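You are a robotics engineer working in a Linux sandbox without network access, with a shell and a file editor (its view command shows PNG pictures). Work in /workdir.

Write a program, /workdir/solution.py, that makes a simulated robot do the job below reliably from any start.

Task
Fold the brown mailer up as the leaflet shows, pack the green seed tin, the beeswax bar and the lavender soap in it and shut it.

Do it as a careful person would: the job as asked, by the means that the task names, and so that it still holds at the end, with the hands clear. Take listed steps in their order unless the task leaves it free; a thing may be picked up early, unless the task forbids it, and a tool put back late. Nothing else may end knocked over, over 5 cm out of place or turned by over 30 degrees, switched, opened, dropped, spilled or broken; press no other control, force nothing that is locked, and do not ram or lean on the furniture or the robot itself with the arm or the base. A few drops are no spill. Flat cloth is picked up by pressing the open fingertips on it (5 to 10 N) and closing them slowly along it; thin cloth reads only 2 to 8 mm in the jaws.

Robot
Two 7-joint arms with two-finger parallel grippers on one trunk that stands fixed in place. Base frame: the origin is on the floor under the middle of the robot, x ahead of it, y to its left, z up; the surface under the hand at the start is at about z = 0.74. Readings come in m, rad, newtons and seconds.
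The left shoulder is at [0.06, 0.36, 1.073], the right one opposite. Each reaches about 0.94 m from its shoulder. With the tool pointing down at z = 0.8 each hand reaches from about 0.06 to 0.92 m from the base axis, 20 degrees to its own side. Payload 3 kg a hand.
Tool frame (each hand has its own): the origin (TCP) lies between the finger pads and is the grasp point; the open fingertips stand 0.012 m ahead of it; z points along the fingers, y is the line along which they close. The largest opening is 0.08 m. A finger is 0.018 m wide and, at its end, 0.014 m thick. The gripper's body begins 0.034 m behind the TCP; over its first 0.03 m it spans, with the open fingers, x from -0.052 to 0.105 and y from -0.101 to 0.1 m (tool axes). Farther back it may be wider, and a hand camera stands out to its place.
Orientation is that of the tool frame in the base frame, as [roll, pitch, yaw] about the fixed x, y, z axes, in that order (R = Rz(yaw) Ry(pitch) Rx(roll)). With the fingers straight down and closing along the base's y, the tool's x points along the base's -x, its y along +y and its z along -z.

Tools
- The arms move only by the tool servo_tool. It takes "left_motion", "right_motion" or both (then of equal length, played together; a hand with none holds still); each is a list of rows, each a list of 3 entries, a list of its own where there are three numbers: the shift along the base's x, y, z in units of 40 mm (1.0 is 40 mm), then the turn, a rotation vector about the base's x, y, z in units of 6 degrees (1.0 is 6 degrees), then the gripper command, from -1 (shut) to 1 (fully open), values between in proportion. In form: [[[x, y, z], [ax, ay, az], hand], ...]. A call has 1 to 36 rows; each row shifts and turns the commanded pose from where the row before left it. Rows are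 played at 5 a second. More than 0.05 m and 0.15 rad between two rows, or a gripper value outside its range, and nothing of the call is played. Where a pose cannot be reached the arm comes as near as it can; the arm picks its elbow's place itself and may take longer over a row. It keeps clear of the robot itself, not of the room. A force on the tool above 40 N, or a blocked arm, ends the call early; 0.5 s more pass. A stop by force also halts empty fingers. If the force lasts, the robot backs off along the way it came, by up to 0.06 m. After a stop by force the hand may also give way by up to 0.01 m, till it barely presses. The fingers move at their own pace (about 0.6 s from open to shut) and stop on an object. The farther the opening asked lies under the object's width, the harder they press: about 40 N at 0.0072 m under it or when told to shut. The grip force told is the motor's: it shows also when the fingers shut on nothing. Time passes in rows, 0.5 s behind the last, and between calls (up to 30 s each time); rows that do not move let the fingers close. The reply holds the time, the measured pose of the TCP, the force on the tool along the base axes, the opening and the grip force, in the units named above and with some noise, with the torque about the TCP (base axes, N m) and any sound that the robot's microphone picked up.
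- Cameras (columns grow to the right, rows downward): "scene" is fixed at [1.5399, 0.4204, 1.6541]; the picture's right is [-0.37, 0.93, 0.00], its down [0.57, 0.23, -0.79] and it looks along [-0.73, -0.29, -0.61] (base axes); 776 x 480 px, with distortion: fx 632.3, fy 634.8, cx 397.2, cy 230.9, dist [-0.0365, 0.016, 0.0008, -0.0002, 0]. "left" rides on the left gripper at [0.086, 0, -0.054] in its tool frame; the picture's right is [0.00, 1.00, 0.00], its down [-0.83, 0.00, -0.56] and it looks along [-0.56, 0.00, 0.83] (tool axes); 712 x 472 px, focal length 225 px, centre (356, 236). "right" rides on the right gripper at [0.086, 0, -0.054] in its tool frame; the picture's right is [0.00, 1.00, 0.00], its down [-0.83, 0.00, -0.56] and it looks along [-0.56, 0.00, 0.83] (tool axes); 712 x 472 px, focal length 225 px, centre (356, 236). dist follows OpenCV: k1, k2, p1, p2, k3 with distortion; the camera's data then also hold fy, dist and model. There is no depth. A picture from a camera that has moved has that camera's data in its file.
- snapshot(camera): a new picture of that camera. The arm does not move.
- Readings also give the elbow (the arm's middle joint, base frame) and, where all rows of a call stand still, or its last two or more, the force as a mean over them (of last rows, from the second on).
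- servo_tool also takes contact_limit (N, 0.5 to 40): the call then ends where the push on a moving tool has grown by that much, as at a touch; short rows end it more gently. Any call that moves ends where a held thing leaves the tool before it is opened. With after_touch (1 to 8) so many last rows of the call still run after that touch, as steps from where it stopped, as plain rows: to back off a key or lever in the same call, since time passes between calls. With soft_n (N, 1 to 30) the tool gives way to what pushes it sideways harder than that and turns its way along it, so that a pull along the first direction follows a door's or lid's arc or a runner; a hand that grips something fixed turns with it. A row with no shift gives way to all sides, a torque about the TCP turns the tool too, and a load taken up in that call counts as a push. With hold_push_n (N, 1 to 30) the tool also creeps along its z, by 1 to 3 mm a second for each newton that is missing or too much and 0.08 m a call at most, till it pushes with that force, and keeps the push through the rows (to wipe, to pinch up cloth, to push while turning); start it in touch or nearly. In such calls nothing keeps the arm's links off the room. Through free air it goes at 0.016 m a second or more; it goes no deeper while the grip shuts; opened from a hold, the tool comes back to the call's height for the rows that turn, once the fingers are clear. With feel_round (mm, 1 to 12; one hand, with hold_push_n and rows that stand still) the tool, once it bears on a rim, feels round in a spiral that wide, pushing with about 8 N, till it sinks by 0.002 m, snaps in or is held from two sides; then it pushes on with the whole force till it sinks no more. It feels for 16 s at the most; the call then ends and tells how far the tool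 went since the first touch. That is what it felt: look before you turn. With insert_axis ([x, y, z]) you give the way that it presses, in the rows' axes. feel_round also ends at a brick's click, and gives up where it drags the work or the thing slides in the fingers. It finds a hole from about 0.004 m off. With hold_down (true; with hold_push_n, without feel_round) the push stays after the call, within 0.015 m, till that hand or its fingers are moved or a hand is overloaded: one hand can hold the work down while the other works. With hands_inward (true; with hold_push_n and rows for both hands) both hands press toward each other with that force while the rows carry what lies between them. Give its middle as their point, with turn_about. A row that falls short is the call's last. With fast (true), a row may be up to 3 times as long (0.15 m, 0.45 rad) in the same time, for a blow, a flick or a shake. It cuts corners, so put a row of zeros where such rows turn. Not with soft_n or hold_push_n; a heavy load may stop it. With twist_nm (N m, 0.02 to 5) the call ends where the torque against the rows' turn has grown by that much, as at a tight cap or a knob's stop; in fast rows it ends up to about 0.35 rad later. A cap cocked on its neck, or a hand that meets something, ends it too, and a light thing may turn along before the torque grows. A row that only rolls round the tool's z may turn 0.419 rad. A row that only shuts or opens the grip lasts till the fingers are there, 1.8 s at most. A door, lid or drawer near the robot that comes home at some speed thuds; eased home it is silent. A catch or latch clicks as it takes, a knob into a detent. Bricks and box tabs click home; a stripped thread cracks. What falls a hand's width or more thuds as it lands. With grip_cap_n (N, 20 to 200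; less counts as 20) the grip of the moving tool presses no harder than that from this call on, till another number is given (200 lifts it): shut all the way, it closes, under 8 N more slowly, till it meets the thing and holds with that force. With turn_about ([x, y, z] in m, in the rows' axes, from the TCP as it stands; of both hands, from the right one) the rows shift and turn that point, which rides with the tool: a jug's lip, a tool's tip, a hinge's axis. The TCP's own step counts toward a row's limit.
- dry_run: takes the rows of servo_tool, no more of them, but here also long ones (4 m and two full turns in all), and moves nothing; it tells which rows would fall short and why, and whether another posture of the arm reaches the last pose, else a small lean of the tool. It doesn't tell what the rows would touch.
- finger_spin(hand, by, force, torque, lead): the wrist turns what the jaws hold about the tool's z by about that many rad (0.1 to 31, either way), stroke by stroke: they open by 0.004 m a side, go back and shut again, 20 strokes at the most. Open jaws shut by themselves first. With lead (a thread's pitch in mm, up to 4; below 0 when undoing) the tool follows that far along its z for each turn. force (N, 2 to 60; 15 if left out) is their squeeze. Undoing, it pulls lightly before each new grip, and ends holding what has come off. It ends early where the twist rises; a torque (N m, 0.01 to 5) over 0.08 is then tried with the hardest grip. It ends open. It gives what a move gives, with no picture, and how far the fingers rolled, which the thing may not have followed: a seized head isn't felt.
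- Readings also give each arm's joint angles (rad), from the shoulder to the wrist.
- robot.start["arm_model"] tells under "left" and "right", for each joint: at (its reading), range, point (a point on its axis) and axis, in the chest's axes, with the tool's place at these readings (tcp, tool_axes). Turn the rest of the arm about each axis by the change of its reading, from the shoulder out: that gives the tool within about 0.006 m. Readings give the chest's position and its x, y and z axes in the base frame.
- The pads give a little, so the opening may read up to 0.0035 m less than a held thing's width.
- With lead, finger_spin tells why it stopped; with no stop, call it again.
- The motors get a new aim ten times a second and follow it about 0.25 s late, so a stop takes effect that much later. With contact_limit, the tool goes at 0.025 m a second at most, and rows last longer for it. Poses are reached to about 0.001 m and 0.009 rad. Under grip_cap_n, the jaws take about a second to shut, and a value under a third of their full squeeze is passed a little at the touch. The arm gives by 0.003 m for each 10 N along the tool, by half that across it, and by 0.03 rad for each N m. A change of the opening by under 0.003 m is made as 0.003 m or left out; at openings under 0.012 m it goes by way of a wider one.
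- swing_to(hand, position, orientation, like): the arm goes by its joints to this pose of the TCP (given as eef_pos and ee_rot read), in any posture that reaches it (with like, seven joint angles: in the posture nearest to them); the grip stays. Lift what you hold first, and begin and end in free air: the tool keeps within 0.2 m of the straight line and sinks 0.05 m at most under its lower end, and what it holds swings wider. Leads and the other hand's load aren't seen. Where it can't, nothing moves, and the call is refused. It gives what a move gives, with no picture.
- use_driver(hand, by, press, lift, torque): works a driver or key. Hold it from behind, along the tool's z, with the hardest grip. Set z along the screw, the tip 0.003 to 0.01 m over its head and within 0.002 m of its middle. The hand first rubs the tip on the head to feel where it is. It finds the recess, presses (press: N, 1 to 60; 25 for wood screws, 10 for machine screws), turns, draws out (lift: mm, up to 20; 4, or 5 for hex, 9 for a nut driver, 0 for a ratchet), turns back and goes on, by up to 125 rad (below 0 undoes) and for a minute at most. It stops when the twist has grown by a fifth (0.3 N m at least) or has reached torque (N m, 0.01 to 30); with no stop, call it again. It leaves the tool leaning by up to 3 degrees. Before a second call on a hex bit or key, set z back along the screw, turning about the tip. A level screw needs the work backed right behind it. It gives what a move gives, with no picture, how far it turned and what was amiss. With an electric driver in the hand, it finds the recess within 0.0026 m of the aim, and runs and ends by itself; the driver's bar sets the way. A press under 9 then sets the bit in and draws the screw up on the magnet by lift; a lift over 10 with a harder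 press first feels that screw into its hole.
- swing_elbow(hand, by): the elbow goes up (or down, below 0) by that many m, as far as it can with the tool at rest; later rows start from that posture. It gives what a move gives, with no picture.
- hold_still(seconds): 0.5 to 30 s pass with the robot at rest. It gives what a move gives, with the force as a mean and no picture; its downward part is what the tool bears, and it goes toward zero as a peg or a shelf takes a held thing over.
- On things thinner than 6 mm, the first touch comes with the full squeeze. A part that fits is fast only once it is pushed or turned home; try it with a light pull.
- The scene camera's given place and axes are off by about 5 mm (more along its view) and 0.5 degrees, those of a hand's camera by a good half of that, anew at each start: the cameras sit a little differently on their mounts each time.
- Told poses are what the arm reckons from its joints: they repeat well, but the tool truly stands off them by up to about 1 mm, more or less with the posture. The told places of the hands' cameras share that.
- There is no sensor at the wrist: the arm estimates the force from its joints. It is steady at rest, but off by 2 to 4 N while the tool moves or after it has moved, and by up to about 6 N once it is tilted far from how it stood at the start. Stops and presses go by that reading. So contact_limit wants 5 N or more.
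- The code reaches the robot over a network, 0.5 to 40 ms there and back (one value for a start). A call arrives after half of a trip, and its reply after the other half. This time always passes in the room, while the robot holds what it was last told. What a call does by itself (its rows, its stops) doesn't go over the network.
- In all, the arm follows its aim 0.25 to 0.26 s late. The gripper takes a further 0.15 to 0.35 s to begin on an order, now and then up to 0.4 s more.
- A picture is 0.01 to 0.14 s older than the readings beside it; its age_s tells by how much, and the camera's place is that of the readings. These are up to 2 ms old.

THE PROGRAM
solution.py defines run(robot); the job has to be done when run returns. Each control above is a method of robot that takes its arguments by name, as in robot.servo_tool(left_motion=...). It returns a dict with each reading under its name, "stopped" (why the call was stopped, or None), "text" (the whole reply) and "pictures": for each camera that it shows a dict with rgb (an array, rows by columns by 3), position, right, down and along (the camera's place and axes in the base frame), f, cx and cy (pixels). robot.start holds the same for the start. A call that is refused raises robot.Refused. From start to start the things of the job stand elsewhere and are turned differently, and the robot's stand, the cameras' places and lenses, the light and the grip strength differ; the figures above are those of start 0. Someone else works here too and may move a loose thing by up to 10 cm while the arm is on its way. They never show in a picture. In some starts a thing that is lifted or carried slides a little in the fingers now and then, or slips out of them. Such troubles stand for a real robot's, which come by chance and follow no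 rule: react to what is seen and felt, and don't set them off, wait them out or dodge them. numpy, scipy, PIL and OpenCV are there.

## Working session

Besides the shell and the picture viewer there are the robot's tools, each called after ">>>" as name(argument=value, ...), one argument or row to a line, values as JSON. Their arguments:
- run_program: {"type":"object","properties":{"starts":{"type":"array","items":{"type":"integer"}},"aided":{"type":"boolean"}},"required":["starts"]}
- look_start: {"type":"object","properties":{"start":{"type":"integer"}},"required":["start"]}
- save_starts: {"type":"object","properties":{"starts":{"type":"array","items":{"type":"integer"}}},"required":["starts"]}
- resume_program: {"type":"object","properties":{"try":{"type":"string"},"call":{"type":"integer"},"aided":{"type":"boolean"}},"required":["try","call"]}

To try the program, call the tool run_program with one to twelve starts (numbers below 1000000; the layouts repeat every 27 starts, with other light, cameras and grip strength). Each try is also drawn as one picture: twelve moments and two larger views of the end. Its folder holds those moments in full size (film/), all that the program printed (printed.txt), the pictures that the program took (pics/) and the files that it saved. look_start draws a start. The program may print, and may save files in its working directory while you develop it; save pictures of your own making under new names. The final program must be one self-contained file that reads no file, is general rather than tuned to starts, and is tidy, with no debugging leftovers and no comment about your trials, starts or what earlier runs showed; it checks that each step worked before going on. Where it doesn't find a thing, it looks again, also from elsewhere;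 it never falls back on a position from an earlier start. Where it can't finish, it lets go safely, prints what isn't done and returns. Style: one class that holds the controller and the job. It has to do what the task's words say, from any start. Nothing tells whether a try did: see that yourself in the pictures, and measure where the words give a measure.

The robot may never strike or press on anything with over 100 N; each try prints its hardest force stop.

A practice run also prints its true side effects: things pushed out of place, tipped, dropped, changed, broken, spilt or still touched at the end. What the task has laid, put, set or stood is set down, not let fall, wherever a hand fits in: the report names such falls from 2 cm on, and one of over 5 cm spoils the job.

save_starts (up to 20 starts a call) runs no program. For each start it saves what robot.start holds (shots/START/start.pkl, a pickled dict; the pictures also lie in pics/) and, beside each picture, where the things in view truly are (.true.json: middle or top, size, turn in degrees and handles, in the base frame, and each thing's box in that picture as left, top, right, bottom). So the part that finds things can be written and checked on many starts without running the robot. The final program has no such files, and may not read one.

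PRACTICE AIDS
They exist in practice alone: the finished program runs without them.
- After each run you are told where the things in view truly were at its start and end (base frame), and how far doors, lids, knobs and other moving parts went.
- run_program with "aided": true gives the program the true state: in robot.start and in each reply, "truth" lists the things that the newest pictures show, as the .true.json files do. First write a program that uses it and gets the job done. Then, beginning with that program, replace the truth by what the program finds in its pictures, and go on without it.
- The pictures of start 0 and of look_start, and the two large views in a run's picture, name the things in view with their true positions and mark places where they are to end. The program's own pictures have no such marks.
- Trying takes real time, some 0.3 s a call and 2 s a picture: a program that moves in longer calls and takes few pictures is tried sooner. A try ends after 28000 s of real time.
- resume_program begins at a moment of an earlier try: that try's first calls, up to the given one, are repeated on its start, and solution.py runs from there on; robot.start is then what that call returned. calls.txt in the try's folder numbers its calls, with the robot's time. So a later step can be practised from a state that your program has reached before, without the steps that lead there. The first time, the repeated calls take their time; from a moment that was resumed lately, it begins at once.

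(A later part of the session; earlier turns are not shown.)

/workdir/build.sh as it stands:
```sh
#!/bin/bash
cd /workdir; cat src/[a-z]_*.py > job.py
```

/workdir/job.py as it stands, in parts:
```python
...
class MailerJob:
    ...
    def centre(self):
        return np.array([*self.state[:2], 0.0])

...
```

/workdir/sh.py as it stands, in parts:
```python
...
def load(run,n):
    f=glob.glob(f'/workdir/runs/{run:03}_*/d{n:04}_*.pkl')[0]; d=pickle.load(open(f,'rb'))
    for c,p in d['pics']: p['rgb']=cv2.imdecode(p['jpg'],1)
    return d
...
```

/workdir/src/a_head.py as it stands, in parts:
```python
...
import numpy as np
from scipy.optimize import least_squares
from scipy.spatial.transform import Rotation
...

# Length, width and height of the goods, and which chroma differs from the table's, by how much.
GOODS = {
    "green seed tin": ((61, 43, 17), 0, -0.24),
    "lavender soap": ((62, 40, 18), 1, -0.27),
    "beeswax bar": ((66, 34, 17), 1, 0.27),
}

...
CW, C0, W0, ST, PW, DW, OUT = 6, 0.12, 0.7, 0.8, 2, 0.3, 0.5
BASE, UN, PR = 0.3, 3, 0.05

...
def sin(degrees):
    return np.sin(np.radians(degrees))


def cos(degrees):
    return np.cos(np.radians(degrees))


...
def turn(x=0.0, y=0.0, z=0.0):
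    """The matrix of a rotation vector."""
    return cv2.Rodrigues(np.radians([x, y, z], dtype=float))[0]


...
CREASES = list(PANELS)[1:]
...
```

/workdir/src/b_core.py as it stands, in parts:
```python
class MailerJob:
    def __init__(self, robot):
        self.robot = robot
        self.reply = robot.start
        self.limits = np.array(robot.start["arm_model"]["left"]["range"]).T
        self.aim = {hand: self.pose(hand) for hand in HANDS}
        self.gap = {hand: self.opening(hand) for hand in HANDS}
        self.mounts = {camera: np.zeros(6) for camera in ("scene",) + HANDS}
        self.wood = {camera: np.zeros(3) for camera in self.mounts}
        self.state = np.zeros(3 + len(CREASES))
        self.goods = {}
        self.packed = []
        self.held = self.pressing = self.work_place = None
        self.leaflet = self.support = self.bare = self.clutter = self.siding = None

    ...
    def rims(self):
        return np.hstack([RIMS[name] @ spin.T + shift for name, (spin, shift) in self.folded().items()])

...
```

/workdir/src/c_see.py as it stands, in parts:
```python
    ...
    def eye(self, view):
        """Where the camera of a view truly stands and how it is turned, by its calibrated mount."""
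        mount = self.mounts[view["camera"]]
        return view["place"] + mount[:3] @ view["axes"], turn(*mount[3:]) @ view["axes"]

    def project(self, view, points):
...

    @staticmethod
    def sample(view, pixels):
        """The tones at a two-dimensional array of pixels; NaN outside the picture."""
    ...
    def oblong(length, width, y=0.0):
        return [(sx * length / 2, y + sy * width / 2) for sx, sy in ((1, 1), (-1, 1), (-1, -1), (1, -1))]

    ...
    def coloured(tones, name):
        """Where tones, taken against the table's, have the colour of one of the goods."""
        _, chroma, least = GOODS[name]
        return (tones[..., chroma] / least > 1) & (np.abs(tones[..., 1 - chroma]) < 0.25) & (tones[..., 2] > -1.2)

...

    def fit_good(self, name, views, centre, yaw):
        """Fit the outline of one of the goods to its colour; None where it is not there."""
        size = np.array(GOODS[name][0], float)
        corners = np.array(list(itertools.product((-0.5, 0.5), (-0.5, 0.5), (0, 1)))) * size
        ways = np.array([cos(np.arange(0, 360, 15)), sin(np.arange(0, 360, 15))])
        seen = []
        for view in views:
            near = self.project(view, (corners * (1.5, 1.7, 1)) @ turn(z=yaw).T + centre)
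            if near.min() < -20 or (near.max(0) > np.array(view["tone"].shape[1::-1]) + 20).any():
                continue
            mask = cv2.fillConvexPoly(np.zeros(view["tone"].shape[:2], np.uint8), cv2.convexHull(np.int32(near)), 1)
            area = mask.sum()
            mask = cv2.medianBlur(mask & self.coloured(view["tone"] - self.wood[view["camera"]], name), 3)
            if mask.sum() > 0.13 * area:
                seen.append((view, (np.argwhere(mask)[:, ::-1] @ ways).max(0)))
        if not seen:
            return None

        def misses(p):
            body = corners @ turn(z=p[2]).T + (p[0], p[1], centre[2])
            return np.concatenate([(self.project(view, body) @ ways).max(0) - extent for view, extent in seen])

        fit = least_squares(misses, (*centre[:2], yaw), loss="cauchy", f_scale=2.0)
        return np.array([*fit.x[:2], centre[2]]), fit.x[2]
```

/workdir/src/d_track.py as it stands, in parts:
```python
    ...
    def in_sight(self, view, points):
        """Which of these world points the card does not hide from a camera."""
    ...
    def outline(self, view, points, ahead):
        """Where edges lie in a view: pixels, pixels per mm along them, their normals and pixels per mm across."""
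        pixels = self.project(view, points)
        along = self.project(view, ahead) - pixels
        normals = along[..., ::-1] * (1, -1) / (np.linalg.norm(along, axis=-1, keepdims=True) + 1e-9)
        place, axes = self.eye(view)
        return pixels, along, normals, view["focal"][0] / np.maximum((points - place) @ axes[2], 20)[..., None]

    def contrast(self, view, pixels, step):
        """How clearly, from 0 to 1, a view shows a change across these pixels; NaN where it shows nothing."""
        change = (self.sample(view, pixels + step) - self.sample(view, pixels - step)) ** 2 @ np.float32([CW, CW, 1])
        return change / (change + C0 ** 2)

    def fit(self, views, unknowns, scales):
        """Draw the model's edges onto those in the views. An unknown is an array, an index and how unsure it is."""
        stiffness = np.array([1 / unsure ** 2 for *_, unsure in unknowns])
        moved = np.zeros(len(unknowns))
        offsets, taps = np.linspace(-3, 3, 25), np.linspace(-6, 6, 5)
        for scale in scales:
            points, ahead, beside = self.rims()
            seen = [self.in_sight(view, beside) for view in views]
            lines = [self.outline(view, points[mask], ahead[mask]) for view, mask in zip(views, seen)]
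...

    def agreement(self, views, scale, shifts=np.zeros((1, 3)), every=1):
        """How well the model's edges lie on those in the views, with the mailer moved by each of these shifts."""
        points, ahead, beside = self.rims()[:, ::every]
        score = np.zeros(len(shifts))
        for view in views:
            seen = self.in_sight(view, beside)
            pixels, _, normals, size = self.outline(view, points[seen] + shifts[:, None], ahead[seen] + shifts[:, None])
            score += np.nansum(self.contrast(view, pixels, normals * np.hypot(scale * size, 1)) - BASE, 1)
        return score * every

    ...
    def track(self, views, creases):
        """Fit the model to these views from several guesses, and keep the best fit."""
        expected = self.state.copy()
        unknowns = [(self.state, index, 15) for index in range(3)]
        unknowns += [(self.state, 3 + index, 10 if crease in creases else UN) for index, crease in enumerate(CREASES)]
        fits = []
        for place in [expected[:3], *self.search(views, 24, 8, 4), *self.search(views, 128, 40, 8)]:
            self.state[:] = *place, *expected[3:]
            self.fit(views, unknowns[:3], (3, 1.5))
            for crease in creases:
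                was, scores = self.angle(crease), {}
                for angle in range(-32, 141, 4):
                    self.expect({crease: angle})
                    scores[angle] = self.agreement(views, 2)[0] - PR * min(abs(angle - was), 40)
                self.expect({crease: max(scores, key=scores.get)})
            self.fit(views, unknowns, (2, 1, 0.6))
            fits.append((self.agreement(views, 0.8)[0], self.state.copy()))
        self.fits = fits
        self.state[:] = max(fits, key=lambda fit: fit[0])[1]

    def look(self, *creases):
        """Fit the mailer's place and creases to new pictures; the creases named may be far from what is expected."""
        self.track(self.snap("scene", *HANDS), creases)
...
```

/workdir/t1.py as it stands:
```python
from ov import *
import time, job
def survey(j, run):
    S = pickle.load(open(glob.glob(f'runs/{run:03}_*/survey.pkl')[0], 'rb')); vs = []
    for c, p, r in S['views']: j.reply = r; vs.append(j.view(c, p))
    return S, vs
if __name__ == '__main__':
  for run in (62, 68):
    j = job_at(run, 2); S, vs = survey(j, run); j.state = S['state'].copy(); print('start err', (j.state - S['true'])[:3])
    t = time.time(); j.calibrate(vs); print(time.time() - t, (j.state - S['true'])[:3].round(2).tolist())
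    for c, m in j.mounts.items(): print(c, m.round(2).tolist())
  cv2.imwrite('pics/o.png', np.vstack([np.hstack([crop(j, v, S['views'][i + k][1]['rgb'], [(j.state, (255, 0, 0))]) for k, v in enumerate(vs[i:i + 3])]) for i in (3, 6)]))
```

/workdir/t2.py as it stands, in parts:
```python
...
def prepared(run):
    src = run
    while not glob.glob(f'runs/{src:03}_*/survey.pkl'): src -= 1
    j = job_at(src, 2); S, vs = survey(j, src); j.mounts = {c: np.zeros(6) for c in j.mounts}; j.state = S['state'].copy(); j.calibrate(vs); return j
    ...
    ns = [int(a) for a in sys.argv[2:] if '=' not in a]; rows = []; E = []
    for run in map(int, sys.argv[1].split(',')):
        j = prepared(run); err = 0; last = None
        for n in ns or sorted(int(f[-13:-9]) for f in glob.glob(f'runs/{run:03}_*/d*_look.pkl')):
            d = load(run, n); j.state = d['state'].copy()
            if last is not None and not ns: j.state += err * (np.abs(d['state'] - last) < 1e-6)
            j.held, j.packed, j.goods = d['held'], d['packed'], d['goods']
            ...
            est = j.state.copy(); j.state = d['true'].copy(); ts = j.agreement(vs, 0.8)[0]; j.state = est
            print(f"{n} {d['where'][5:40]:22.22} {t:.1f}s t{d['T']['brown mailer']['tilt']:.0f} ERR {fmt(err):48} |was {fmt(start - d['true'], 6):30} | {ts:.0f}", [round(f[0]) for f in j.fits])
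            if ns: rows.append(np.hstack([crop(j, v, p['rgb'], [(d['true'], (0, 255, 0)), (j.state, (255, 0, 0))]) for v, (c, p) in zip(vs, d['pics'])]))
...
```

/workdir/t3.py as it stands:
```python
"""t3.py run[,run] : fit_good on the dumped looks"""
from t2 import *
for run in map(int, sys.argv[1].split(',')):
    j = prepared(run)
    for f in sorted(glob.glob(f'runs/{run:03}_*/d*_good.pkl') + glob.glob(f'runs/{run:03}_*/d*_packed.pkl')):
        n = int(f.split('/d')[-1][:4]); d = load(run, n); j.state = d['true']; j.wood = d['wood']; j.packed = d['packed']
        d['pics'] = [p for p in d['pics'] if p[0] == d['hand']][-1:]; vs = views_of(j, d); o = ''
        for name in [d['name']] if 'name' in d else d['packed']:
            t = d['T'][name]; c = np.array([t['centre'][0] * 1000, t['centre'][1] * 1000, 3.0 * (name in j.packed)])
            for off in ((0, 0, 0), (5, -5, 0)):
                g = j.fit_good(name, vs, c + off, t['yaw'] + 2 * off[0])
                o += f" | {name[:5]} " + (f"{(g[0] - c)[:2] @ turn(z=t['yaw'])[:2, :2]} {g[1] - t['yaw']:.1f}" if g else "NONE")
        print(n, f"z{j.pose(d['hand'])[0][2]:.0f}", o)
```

View /workdir/pics/o.png

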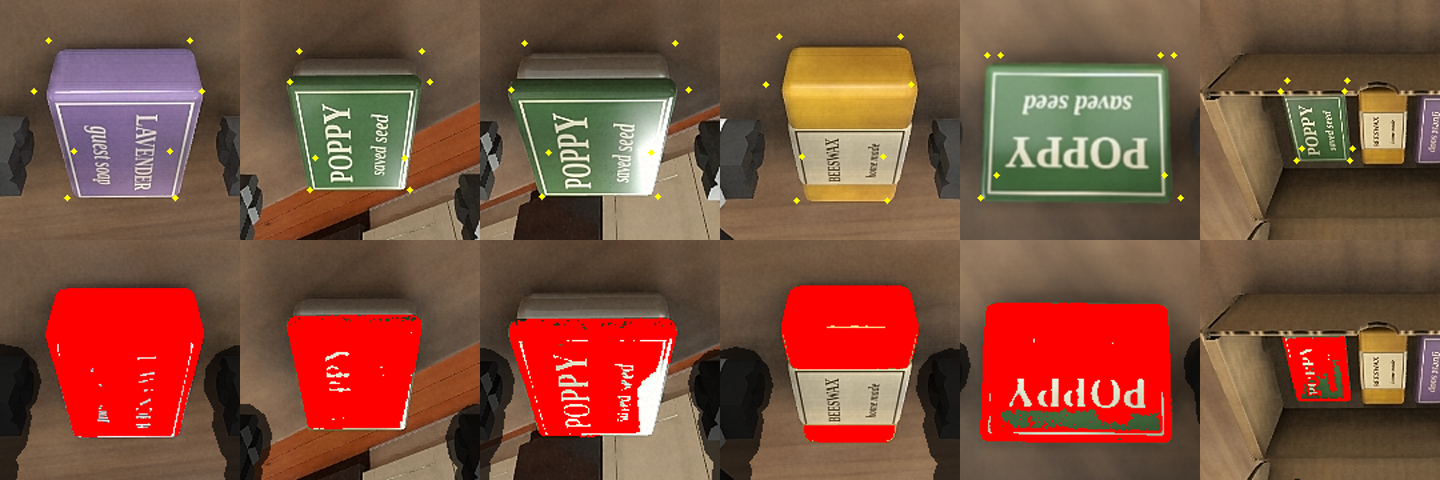

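```bash
cd /workdir; python3 - <<'E'
s=open('src/a_head.py').read()
s=s.replace('''# Length, width and height of the goods, and which chroma differs from the table's, by how much.
GOODS = {
    "green seed tin": ((61, 43, 17), 0, -0.24),
    "lavender soap": ((62, 40, 18), 1, -0.27),
    "beeswax bar": ((66, 34, 17), 1, 0.27),
}''','''# The goods' length, width and height; which chroma differs from the table's, by how much, and from what height up.
GOODS = {
    "green seed tin": ((61, 43, 17), 0, -0.24, 10),
    "lavender soap": ((62, 40, 18), 1, -0.27, 0),
    "beeswax bar": ((66, 34, 17), 1, 0.27, 0),
}''')
open('src/a_head.py','w').write(s)
s=open('src/c_see.py').read()
s=s.replace('''        _, chroma, least = GOODS[name]
        return (tones[..., chroma] / least > 1) & (np.abs(tones[..., 1 - chroma]) < 0.25) & (tones[..., 2] > -1.2)''','''        _, chroma, least, _ = GOODS[name]
        strength = tones[..., chroma] / least
        return (strength > 1) & (np.abs(tones[..., 1 - chroma]) < 0.15 + 0.12 * strength) & (tones[..., 2] > -1.2)''')
a=s.index('    def fit_good(')
s=s[:a]+'''    def fit_good(self, name, views, centre, yaw):
        """Fit the outline of one of the goods, a block with rounded edges, to its colour; None where it is not there."""
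        (length, width, height), *_, foot = GOODS[name]
        corners = np.array([(*corner, z) for corner in self.oblong(length - 2 * RR, width - 2 * RR) for z in (foot + RR, height - RR)])
        ways = np.array([cos(np.arange(0, 360, 15)), sin(np.arange(0, 360, 15))])
        seen = []
        for view in views:
            near = self.project(view, (corners * (1.6, 1.9, 1)) @ turn(z=yaw).T + centre)
            if near.min() < -20 or (near.max(0) > np.array(view["tone"].shape[1::-1]) + 20).any():
                continue
            mask = cv2.fillConvexPoly(np.zeros(view["tone"].shape[:2], np.uint8), cv2.convexHull(np.int32(near)), 1)
            area = mask.sum()
            mask = cv2.medianBlur(mask & self.coloured(view["tone"] - self.wood[view["camera"]], name), 3)
            if mask.sum() > 0.13 * area:
                seen.append((view, (np.argwhere(mask)[:, ::-1] @ ways).max(0)))
        if not seen:
            return None

        def misses(place):
            body = corners @ turn(z=place[2]).T + (*place[:2], centre[2])
            return np.concatenate([(self.project(view, body) @ ways + RR * self.scale(view, body)).max(0) - extent for view, extent in seen])

        fit = least_squares(misses, (*centre[:2], yaw), loss="soft_l1")
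        return np.array([*fit.x[:2], centre[2]]), fit.x[2]

'''
s=s.replace('''    @staticmethod
    def sample(view, pixels):''','''    def scale(self, view, points):
        """Pixels per mm at world points."""
        place, axes = self.eye(view)
        return view["focal"][0] / np.maximum((points - place) @ axes[2], 20)[..., None]

    @staticmethod
    def sample(view, pixels):''')
open('src/c_see.py','w').write(s)
s=open('src/d_track.py').read()
s=s.replace('''        place, axes = self.eye(view)
        return pixels, along, normals, view["focal"][0] / np.maximum((points - place) @ axes[2], 20)[..., None]''','''        return pixels, along, normals, self.scale(view, points)''')
open('src/d_track.py','w').write(s)
s=open('src/a_head.py').read()
s=s.replace("BASE, UN, PR = 0.3, 3, 0.05","BASE, UN, PR, RR = 0.3, 3, 0.05, 3")
open('src/a_head.py','w').write(s)
E
./build.sh; python3 t3.py 68,69
```

```text
13 z77  | laven [-0.9  1.3] 0.1 | laven [-0.9  1.3] 0.1
15 z31  | laven [-0.8  1.1] 0.0 | laven [-0.8  1.1] 0.0
17 z7  | laven [-1.3  1. ] -0.1 | laven [-1.3  1. ] -0.1
24 z67  | laven [-0.2  0.9] 0.1 | laven [-0.2  0.9] 0.1
27 z79  | green [1.5 3. ] -0.6 | green [1.5 2.9] -0.4
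29 z34  | green [1.7 2.6] -0.5 | green [1.7 2.6] -0.5
31 z10  | green [1.6 2.6] -0.4 | green [1.6 2.6] -0.4
39 z70  | green [-0.5  0.9] 0.5 | green [-2.6 -1.1] 7.4
43 z80  | beesw [-2.1 -0.3] 0.4 | beesw [-2.  -0.4] 0.7
45 z33  | beesw [-2.4  0.2] 0.3 | beesw [-2.3  0.1] 0.6
47 z10  | beesw [-2.   0.2] 0.1 | beesw [-2.   0.1] 0.4
56 z70  | beesw [-1.1 -1.2] -0.3 | beesw [-1.  -1.1] 0.3
477 z77  | laven [1.1 1.3] 0.3 | laven [1.1 1.3] 0.3
479 z31  | laven [1.6 1.1] 0.4 | laven [1.6 1.1] 0.4
481 z7  | laven [1.3 1.5] 0.5 | laven [1.3 1.5] 0.5
500 z151  | laven [7.8 0.1] 0.1 | laven [7.8 0.1] 0.1
503 z78  | green [-1.5  1. ] 1.6 | green [-1.5  1. ] 1.6
505 z32  | green [-1.   2.2] -0.2 | green [-1.   2.2] -0.2
507 z8  | green [-1.3  2.6] -1.9 | green [-1.3  2.6] -1.9
524 z151  | laven [9.3 0.7] 0.5 | laven [9.3 0.7] 0.5 | green [-6.3  0.3] -0.7 | green [-6.3  0.3] -0.7
527 z76  | beesw [-1.1 -2.3] 0.3 | beesw [-1.1 -2.3] 0.3
529 z30  | beesw [-0.9 -2.4] -0.1 | beesw [-0.9 -2.4] -0.1
531 z6  | beesw [-1.5 -2.5] -0.1 | beesw [-1.5 -2.5] -0.1
545 z150  | laven [7.8 0.4] -0.1 | laven [7.7 0.3] -0.1 | green [-4.4  1.2] -0.0 | green [-4.4  1.2] -0.0 | beesw [-6.6  1.9] 0.8 | beesw [-6.7  2. ] 1.1
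```

```bash
cd /workdir; python3 - <<'E'
s=open('src/d_track.py').read()
a=s.index('    def fit(self'); b=s.index('    def agreement(')
s=s[:a]+'''    def fit(self, views, unsure, scales, learn=False):
        """Draw the model's edges onto those in the views, given how unsure its place and then its creases are.

        With learn, the cameras' mounts are fitted too, against what all earlier views have told of them.
        """
        unknowns = [(self.state, index) for index in range(len(unsure))]
        unknowns += list(itertools.product(self.mounts.values(), range(6))) * learn
        stiffness = block_diag(np.diag(1 / np.square(unsure)), *[self.certainty] * learn)
        moved = np.zeros(len(unknowns))
        offsets, taps = np.linspace(-3, 3, 25), np.linspace(-6, 6, 5)
        for scale in scales:
            points, ahead, beside = self.rims()
            seen = [self.in_sight(view, beside) for view in views]
            lines = [self.outline(view, points[mask], ahead[mask]) for view, mask in zip(views, seen)]
            profiles, widths, rates = [], [], []
            for view, (pixels, along, normals, size) in zip(views, lines):
                width = np.hypot(scale * size, W0)
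                grid = pixels[:, None, None] + (normals * width)[:, None, None] * offsets[:, None, None] + along[:, None, None] * taps[:, None]
                step = (normals * np.maximum(ST, width / 3))[:, None]
                profiles.append(self.contrast(view, grid.reshape(len(grid), -1, 2), step).reshape(grid.shape[:3]).mean(2))
                widths.append(width[:, 0])
            for array, index in unknowns:
                array[index] += 0.1
                nudged = self.rims()[0]
                rates.append(np.concatenate([((self.project(view, nudged[mask]) - line[0]) * line[2]).sum(1)
                                             for view, mask, line in zip(views, seen, lines)]) / 0.1)
                array[index] -= 0.1
            profiles, rates = np.vstack(profiles), np.array(rates).T / np.concatenate(widths)[:, None]
            shown = np.isfinite(profiles).all(1)
            profiles, rates, change = profiles[shown] ** PW, rates[shown], np.zeros(len(unknowns))
            for _ in range(IT):
                pull = profiles * np.exp(-(offsets - (rates @ change)[:, None]) ** 2 / 2)
                trust = DW / (pull.sum(1) + OUT)
                spread = np.linalg.inv((rates.T * trust * pull.sum(1)) @ rates + stiffness)
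                change = spread @ (rates.T @ (trust * (pull @ offsets)) - stiffness @ moved)
            moved += change
            for (array, index), amount in zip(unknowns, change):
                array[index] += amount
        if learn:
            self.certainty = np.linalg.inv(spread[len(unsure):, len(unsure):])

    def calibrate(self, views):
        """Find how the cameras sit on their mounts, from their views of the flat blank."""
        self.mounts = {camera: np.zeros(6) for camera in self.mounts}
        self.certainty = np.diag(1 / np.repeat([5, 0.5, 3, 0.3, 3, 0.3], 3) ** 2)
        self.fit(views, (20, 20, 20), (8, 5, 3, 2, 1, 0.6, 0.6), learn=True)

'''+s[b:]
s=s.replace('''        unknowns = [(self.state, index, 15) for index in range(3)]
        unknowns += [(self.state, 3 + index, 10 if crease in creases else UN) for index, crease in enumerate(CREASES)]
''','''        unsure = [15, 15, 15] + [10 if crease in creases else UN for crease in CREASES]
''').replace("unknowns[:3], (3","unsure[:3], (3").replace("self.fit(views, unknowns, (2","self.fit(views, unsure, (2")
s=s.replace('''        self.state[:] = max(fits, key=lambda fit: fit[0])[1]
''','''        self.state[:] = max(fits, key=lambda fit: fit[0])[1]
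        if LEARN(self):
            self.fit(views, unsure, (0.6, 0.6), learn=True)
''')
open('src/d_track.py','w').write(s)
s=open('src/a_head.py').read()
s=s.replace("BASE, UN, PR, RR = 0.3, 3, 0.05, 3","BASE, UN, PR, RR, IT = 0.3, 3, 0.05, 3, 12\nLEARN = lambda j: True").replace("from scipy.optimize","from scipy.linalg import block_diag\nfrom scipy.optimize")
open('src/a_head.py','w').write(s)
s=open('src/b_core.py').read()
s=s.replace("self.held = self.pressing = self.work_place = None","self.held = self.pressing = self.work_place = self.certainty = None")
open('src/b_core.py','w').write(s)
s=open('t2.py').read()
s=s.replace("    for run in map(int, sys.argv[1].split(',')):\n        j = prepared(run); err = 0; last = None","    j = None\n    for run in map(int, sys.argv[1].split(',')):\n        j = j or prepared(run); err = 0; last = None")
s=s.replace("d = load(run, n); j.state = d['state'].copy()","d = load(run, n); j.state = d['state'].copy()\n            if not ns and (len(d['creases']) > 10 or n in (172, 175)): continue")
s=s.replace("[round(f[0]) for f in j.fits])","[round(f[0]) for f in j.fits], *([m for m in j.mounts.values()] if os.getenv('M') else []))")
open('t2.py','w').write(s)
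E
./build.sh; export OMP_NUM_THREADS=1; M=1 python3 t2.py 68,69 | cut -c1-4,28-60,118-
```

```text
62 7.8s t0 ERR   1.0  -1.1  -0.1           | 210 [227, 227, 227, 227, 227] [-3.1 -1.1  7.8  0.1  0.   0. ] [-0.5  0.3  0.3 -0.   0.1 -0. ] [ 1.2  1.5  3.8 -0.2  0.   0.2]
69 7.8s t0 ERR   0.3  -0.5  -0.0 lw=-      | 178 [184, 184, 184, 184, 10] [-2.7 -1.2  7.9  0.1  0.   0. ] [-0.5  0.3  0.4 -0.   0.1 -0. ] [ 1.1  1.6  3.8 -0.3 -0.   0.2]
75 7.8s t0 ERR   0.3  -0.3   0.1 lw=-      | 179 [181, 181, 181, 181, -22] [-2.2 -1.3  8.   0.1  0.1  0.1] [-0.1  0.1  0.6  0.   0.2  0. ] [ 1.1  1.7  3.8 -0.3 -0.   0.2]
80 7.8s t0 ERR   0.3   0.2   0.3 lw=-      | 141 [144, 144, 144, 144, 11] [-1.8 -1.7  7.8  0.1  0.1  0.1] [ 0.1 -0.3  0.7  0.   0.2  0. ] [ 1.3  1.8  3.8 -0.3 -0.   0.3]
88 7.8s t0 ERR   0.1   0.5  -0.0 lw=-      | 139 [138, 138, 138, 138, 21] [-1.5 -1.9  7.7  0.1  0.1  0.1] [ 0.2 -0.5  0.8  0.1  0.2  0.1] [ 1.3  1.9  3.8 -0.3 -0.   0.3]
94 7.8s t0 ERR   0.5  -0.3   0.3           | 156 [157, 157, 157, 157, -10] [-1.1 -1.5  7.9  0.1  0.1  0.1] [ 0.5 -0.5  0.8  0.   0.2  0.1] [ 1.2  2.1  3.8 -0.3 -0.   0.3]
98 7.8s t0 ERR   0.4  -0.3   0.4           | 162 [167, 167, 167, 167, 7] [-0.8 -1.3  8.1  0.1  0.1  0.1] [ 0.7 -0.4  0.9  0.   0.2  0.1] [ 1.1  2.2  3.8 -0.3 -0.   0.3]
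104 0.8s t0 ERR  -0.8   0.0  -0.1           | 159 [164, 164, 164, 164, -2] [-0.8 -1.1  8.2  0.1  0.1  0.1] [ 0.8 -0.5  0.9  0.   0.2  0.1] [ 1.1  2.2  3.7 -0.3 -0.   0.3]
111 0.8s t0 ERR   0.7   0.1  -0.1           | 188 [195, 195, 195, 195, 3] [-0.8 -1.1  8.3  0.1  0.1  0.1] [ 0.8 -0.5  0.9  0.   0.2  0. ] [ 1.3  2.2  3.8 -0.3 -0.   0.3]
117 0.8s t0 ERR   0.5  -0.6  -0.1           | 269 [274, 274, 274, 274, 9] [-0.8 -0.8  8.5  0.1  0.1  0.1] [ 0.7 -0.4  0.9  0.   0.2  0. ] [ 1.3  2.2  3.8 -0.3 -0.   0.3]
121 0.8s t0 ERR   0.7  -0.1  -0.2           | 212 [217, 217, 217, 217, -33] [-1.  -0.7  8.6  0.1  0.1  0.1] [ 0.8 -0.3  0.9  0.   0.2  0. ] [ 1.3  2.2  3.8 -0.3 -0.   0.3]
128 0.8s t0 ERR   0.5  -1.4  -0.1           | 113 [133, 133, 133, 133, -20] [-1.4 -0.4  8.8  0.   0.1  0.1] [ 1.  -0.2  0.9  0.   0.3  0. ] [ 0.9  2.2  3.8 -0.3 -0.1  0.3]
143 1.7s t0 ERR   0.6  -0.1  -0.2           | 310 [317, 317, 317, 317, 317] [-1.4 -0.3  8.9  0.   0.1  0.1] [ 0.9 -0.2  0.9  0.   0.3  0. ] [ 0.8  2.2  3.8 -0.3 -0.1  0.3]
147 0.8s t0 ERR   0.2   0.1  -0.2           | 273 [278, 278, 278, 278, 276] [-1.5 -0.1  9.   0.   0.1  0.1] [ 1.  -0.3  1.   0.   0.3  0. ] [ 0.8  2.2  3.8 -0.3 -0.1  0.3]
155 0.8s t0 ERR   0.4  -1.1  -0.1           | 158 [190, 190, 190, 190, 146] [-1.9  0.   9.1  0.   0.   0.1] [ 1.1 -0.2  1.1  0.   0.3  0. ] [ 0.6  2.1  3.8 -0.3 -0.1  0.3]
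176 0.8s t0 ERR   1.0  -0.6   0.1           | 213 [227, 227, 227, 227, 227] [-1.9  0.2  9.2  0.   0.   0.1] [ 1.1 -0.2  1.1 -0.   0.3  0. ] [ 0.7  2.   3.9 -0.3 -0.1  0.3]
202 0.8s t0 ERR   1.4  -1.2   0.1 tk=       | 187 [214, 214, 214, 214, -16] [-1.8  0.4  9.3  0.   0.1  0.1] [ 1.1 -0.1  1.1 -0.   0.3  0. ] [ 0.7  2.   4.  -0.3 -0.1  0.3]
179 0.9s t0 ERR   1.1  -0.8   0.1           | 213 [231, 231, 231, 231, 231] [-1.8  0.5  9.4 -0.   0.1  0.1] [ 1.  -0.1  1.2 -0.   0.3  0. ] [ 0.7  1.9  4.1 -0.3 -0.1  0.3]
202 3.7s t0 ERR   0.6  -0.1  -0.1 lid10 rbe=9 lfe=-10 lbe=9 | 259 [256, 256, 256, 256, 21] [-1.9  0.5  9.4 -0.   0.   0.1] [ 1.  -0.1  1.2 -0.   0.3  0. ] [ 0.7  1.9  4.1 -0.3 -0.1  0.3]
208 0.9s t0 ERR   0.2  -1.3   0.1 rbe       | 205 [227, 227, 228, 227, 97] [-1.9  0.6  9.4 -0.   0.   0.1] [ 1.  -0.1  1.2 -0.   0.3  0. ] [ 0.7  1.9  4.1 -0.3 -0.1  0.3]
220 0.9s t0 ERR   0.7  -0.3   0.3           | 260 [270, 270, 269, 270, 44] [-1.8  0.5  9.3 -0.   0.1  0.1] [ 1.  -0.1  1.2 -0.   0.3  0. ] [ 0.7  1.9  4.1 -0.3 -0.1  0.3]
225 1.0s t0 ERR  -0.1  -0.1   0.2           | 268 [294, 294, 296, 294, 282] [-1.8  0.6  9.3 -0.   0.1  0.1] [ 1.1 -0.1  1.2 -0.   0.3  0. ] [ 0.6  1.9  4.1 -0.3 -0.1  0.3]
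232 0.9s t0 ERR   1.5  -2.1   0.2           | 209 [253, 253, 255, 253, 102] [-2.2  1.   9.4 -0.   0.   0.1] [ 1.2 -0.1  1.2 -0.   0.3  0. ] [ 0.7  1.7  4.  -0.3 -0.1  0.3]
249 3.5s t0 ERR   0.7  -0.3   0.4           | 281 [323, 323, 324, 323, 95] [-2.1  0.8  9.4 -0.   0.   0.1] [ 1.2 -0.1  1.2 -0.   0.3  0. ] [ 0.7  1.7  4.  -0.3 -0.1  0.3]
254 1.0s t0 ERR   1.1  -0.3   0.3           | 277 [333, 333, 333, 333, 333] [-2.1  0.7  9.3 -0.   0.   0.1] [ 1.3 -0.   1.3 -0.   0.3  0. ] [ 0.8  1.6  4.1 -0.2 -0.1  0.3]
263 0.9s t0 ERR   0.8   0.8   0.1           | 247 [269, 269, 269, 269, 160] [-2.3  0.8  9.3 -0.   0.   0.1] [ 1.3 -0.1  1.3 -0.   0.3  0. ] [ 0.7  1.5  4.1 -0.2 -0.1  0.3]
279 3.6s t0 ERR   0.6  -0.5   0.2           | 287 [302, 302, 303, 302, 74] [-2.2  0.7  9.3 -0.   0.   0.1] [ 1.3 -0.1  1.3 -0.   0.3  0. ] [ 0.7  1.5  4.1 -0.2 -0.1  0.3]
284 1.0s t0 ERR   1.4  -0.7   0.3 rw=       | 282 [307, 307, 307, 307, 306] [-2.2  0.6  9.2 -0.   0.   0.1] [ 1.3 -0.1  1.3  0.   0.3  0. ] [ 0.7  1.4  4.1 -0.2 -0.1  0.2]
300 0.9s t0 ERR   1.1   0.5   0.2           | 234 [266, 266, 266, 266, 265] [-2.1  0.7  9.2 -0.   0.   0.1] [ 1.3 -0.1  1.2  0.   0.3  0. ] [ 0.7  1.3  4.1 -0.2 -0.1  0.2]
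336 1.8s t0 ERR   0.7   0.2   0.5 lo=       | 213 [228, 228, 228, 228, 18] [-2.2  0.7  9.2 -0.   0.   0.1] [ 1.3 -0.1  1.2  0.   0.3  0. ] [ 0.7  1.3  4.2 -0.2 -0.1  0.2]
341 0.9s t0 ERR   0.7  -0.1   0.5 lfe       | 239 [255, 255, 255, 255, 255] [-2.2  0.7  9.2 -0.   0.   0.1] [ 1.3 -0.2  1.2  0.   0.3  0. ] [ 0.7  1.4  4.2 -0.2 -0.1  0.2]
348 0.8s t0 ERR   1.0  -0.8   0.3 lfe       | 193 [217, 217, 217, 217, 26] [-2.3  0.7  9.3 -0.   0.   0.1] [ 1.3 -0.1  1.3  0.   0.3  0. ] [ 0.7  1.3  4.1 -0.2 -0.1  0.3]
384 1.7s t0 ERR   0.5  -0.1   0.3 lfe       | 199 [205, 205, 205, 205, 36] [-2.3  0.7  9.2 -0.   0.   0.1] [ 1.3 -0.1  1.3  0.   0.3  0. ] [ 0.7  1.3  4.1 -0.2 -0.1  0.3]
390 0.9s t0 ERR   0.8   1.0  -0.2 rt=       | 233 [248, 248, 248, 248, 249] [-2.2  0.7  9.2 -0.   0.   0.1] [ 1.3 -0.2  1.3  0.   0.3  0. ] [ 0.7  1.3  4.1 -0.2 -0.1  0.3]
397 0.8s t0 ERR   1.0   0.2  -0.0 lid       | 182 [191, 191, 191, 191, 190] [-2.2  0.7  9.3 -0.   0.   0.1] [ 1.2 -0.2  1.3  0.   0.3  0. ] [ 0.7  1.3  4.2 -0.2 -0.1  0.3]
412 2.5s t0 ERR   0.5  -0.5   0.5 rt=       | 202 [209, 209, 209, 209, 15] [-2.2  0.7  9.3 -0.   0.   0.1] [ 1.2 -0.2  1.3  0.   0.3  0. ] [ 0.7  1.3  4.2 -0.2 -0.1  0.3]
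418 0.8s t0 ERR   0.6  -1.3   0.4 rt=       | 230 [236, 236, 238, 236, 30] [-2.3  0.8  9.3 -0.   0.   0.1] [ 1.2 -0.2  1.3  0.   0.3  0. ] [ 0.7  1.3  4.1 -0.2 -0.1  0.3]
427 0.8s t0 ERR  -0.4  -1.1   0.6 rt=       | 187 [192, 192, 192, 192, 5] [-2.2  0.8  9.3 -0.   0.   0.1] [ 1.2 -0.2  1.3  0.   0.3  0. ] [ 0.7  1.2  4.1 -0.2 -0.1  0.3]
442 2.6s t0 ERR   0.6  -0.2   0.2 rt=lt=7   | 239 [238, 238, 238, 238, 106] [-2.2  0.8  9.3 -0.   0.   0.1] [ 1.2 -0.2  1.3  0.   0.3  0. ] [ 0.7  1.2  4.1 -0.2 -0.1  0.3]
447 0.9s t0 ERR   1.8  -1.4   0.3 rbe lt=8  | 253 [267, 267, 267, 267, 25] [-2.2  0.7  9.3 -0.   0.   0.1] [ 1.2 -0.2  1.3  0.   0.3  0. ] [ 0.7  1.2  4.1 -0.2 -0.1  0.3]
455 0.8s t0 ERR  -0.3  -0.2   0.7 rfe1.8  -1.6   0.2 lfe=11       | 110 [129, 129, 127, 129, 36] [-2.1  0.7  9.3 -0.   0.   0.1] [ 1.2 -0.2  1.3  0.   0.3  0. ] [ 0.7  1.1  4.1 -0.2 -0.1  0.3]
472 2.6s t0 ERR   0.1  -1.1   0.4 rfe lt=7  | 243 [248, 248, 248, 248, 247] [-2.   0.7  9.3 -0.   0.   0.1] [ 1.2 -0.2  1.3  0.   0.3  0. ] [ 0.7  1.1  4.1 -0.2 -0.1  0.3]
490 0.9s t0 ERR   1.5  -1.5   0.6 rfelfe=12       | 196 [236, 236, 236, 236, 82] [-2.   0.7  9.3 -0.   0.1  0.1] [ 1.2 -0.2  1.3  0.   0.3  0. ] [ 0.7  1.1  4.1 -0.2 -0.1  0.3]
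514 0.9s t0 ERR   2.0  -0.6   0.4 rfe rbe=-6 lfe=11 | 198 [227, 227, 226, 227, 91] [-2.   0.8  9.3 -0.   0.1  0.1] [ 1.1 -0.2  1.3  0.   0.3  0. ] [ 0.7  1.1  4.1 -0.2 -0.1  0.3]
538 0.9s t0 ERR   1.8  -0.8   0.4 rfe rbe=-6 lfe=11 | 196 [226, 226, 226, 226, 62] [-2.   0.8  9.3 -0.   0.1  0.1] [ 1.1 -0.2  1.4  0.   0.3  0. ] [ 0.7  1.1  4.1 -0.2 -0.1  0.3]
550 0.9s t0 ERR   0.9  -0.9   0.4 rfe 0.4 rfe=-7 rbe=-7 lfe=10 | 226 [230, 230, 230, 230, 231] [-2.   0.8  9.3 -0.   0.1  0.1] [ 1.2 -0.2  1.4  0.   0.3  0. ] [ 0.7  1.1  4.1 -0.2 -0.1  0.3]
562 0.9s t0 ERR   0.5  -1.6   0.1 rfefe=-7 rbe=-7 lfe=12 | 295 [298, 298, 298, 298, 326] [-1.9  0.8  9.3 -0.   0.1  0.1] [ 1.2 -0.2  1.4  0.   0.3  0. ] [ 0.7  1.1  4.1 -0.2 -0.1  0.3]
569 0.8s t0 ERR   1.3  -0.9   0.4 bw=   1.3  -0.4  -0.1 lid=-12 tk=22 rfe=-7 rbe=-8 lfe=9 | 191 [137, 137, 137, 137, 45] [-1.9  0.8  9.3 -0.   0.1  0.1] [ 1.2 -0.2  1.4  0.   0.3  0. ] [ 0.7  1.1  4.1 -0.2 -0.1  0.3]
594 1.7s t0 ERR   0.8  -1.3   0.2 tk= 0.4 rfe=-7 rbe=-8 lfe=10 | 264 [272, 272, 280, 280, 276] [-1.9  0.8  9.3 -0.   0.1  0.1] [ 1.2 -0.2  1.4  0.   0.3  0. ] [ 0.7  1.1  4.1 -0.2 -0.1  0.3]
rms 2 3.8 3.  3.2 0.9 1.9 1.1 1.4 5.5
```

```bash
cd /workdir; python3 t2.py 69 336 384 594 | cut -c1-150
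```

```text
336 719<roll_side:1343     1.9s t0 ERR   0.6  -0.4   0.6 lo=7 li=3                      |was   2.2   0.0  -0.1              | 207 [226, 226, 226, 226,
384 719<roll_side:1343     1.8s t0 ERR   0.6  -0.6   0.4 lfe=3 lo=6 lt=4                |was   0.2   0.2   0.2              | 197 [200, 200, 200, 200,
594 719<shut:1438          1.7s t0 ERR   0.1  -1.4   0.1 tk=4                           |was   0.0  -3.0  -0.0              | 262 [277, 277, 277, 277,
rms [0.5 0.9 0.4 1.2 1.2 1.8 2.4 0.5 0.3 0.9 1.  0.7 0.2 2.  1.3 5.2 2.6 1.9 0.9] mean [ 0.4 -0.8  0.4]
```

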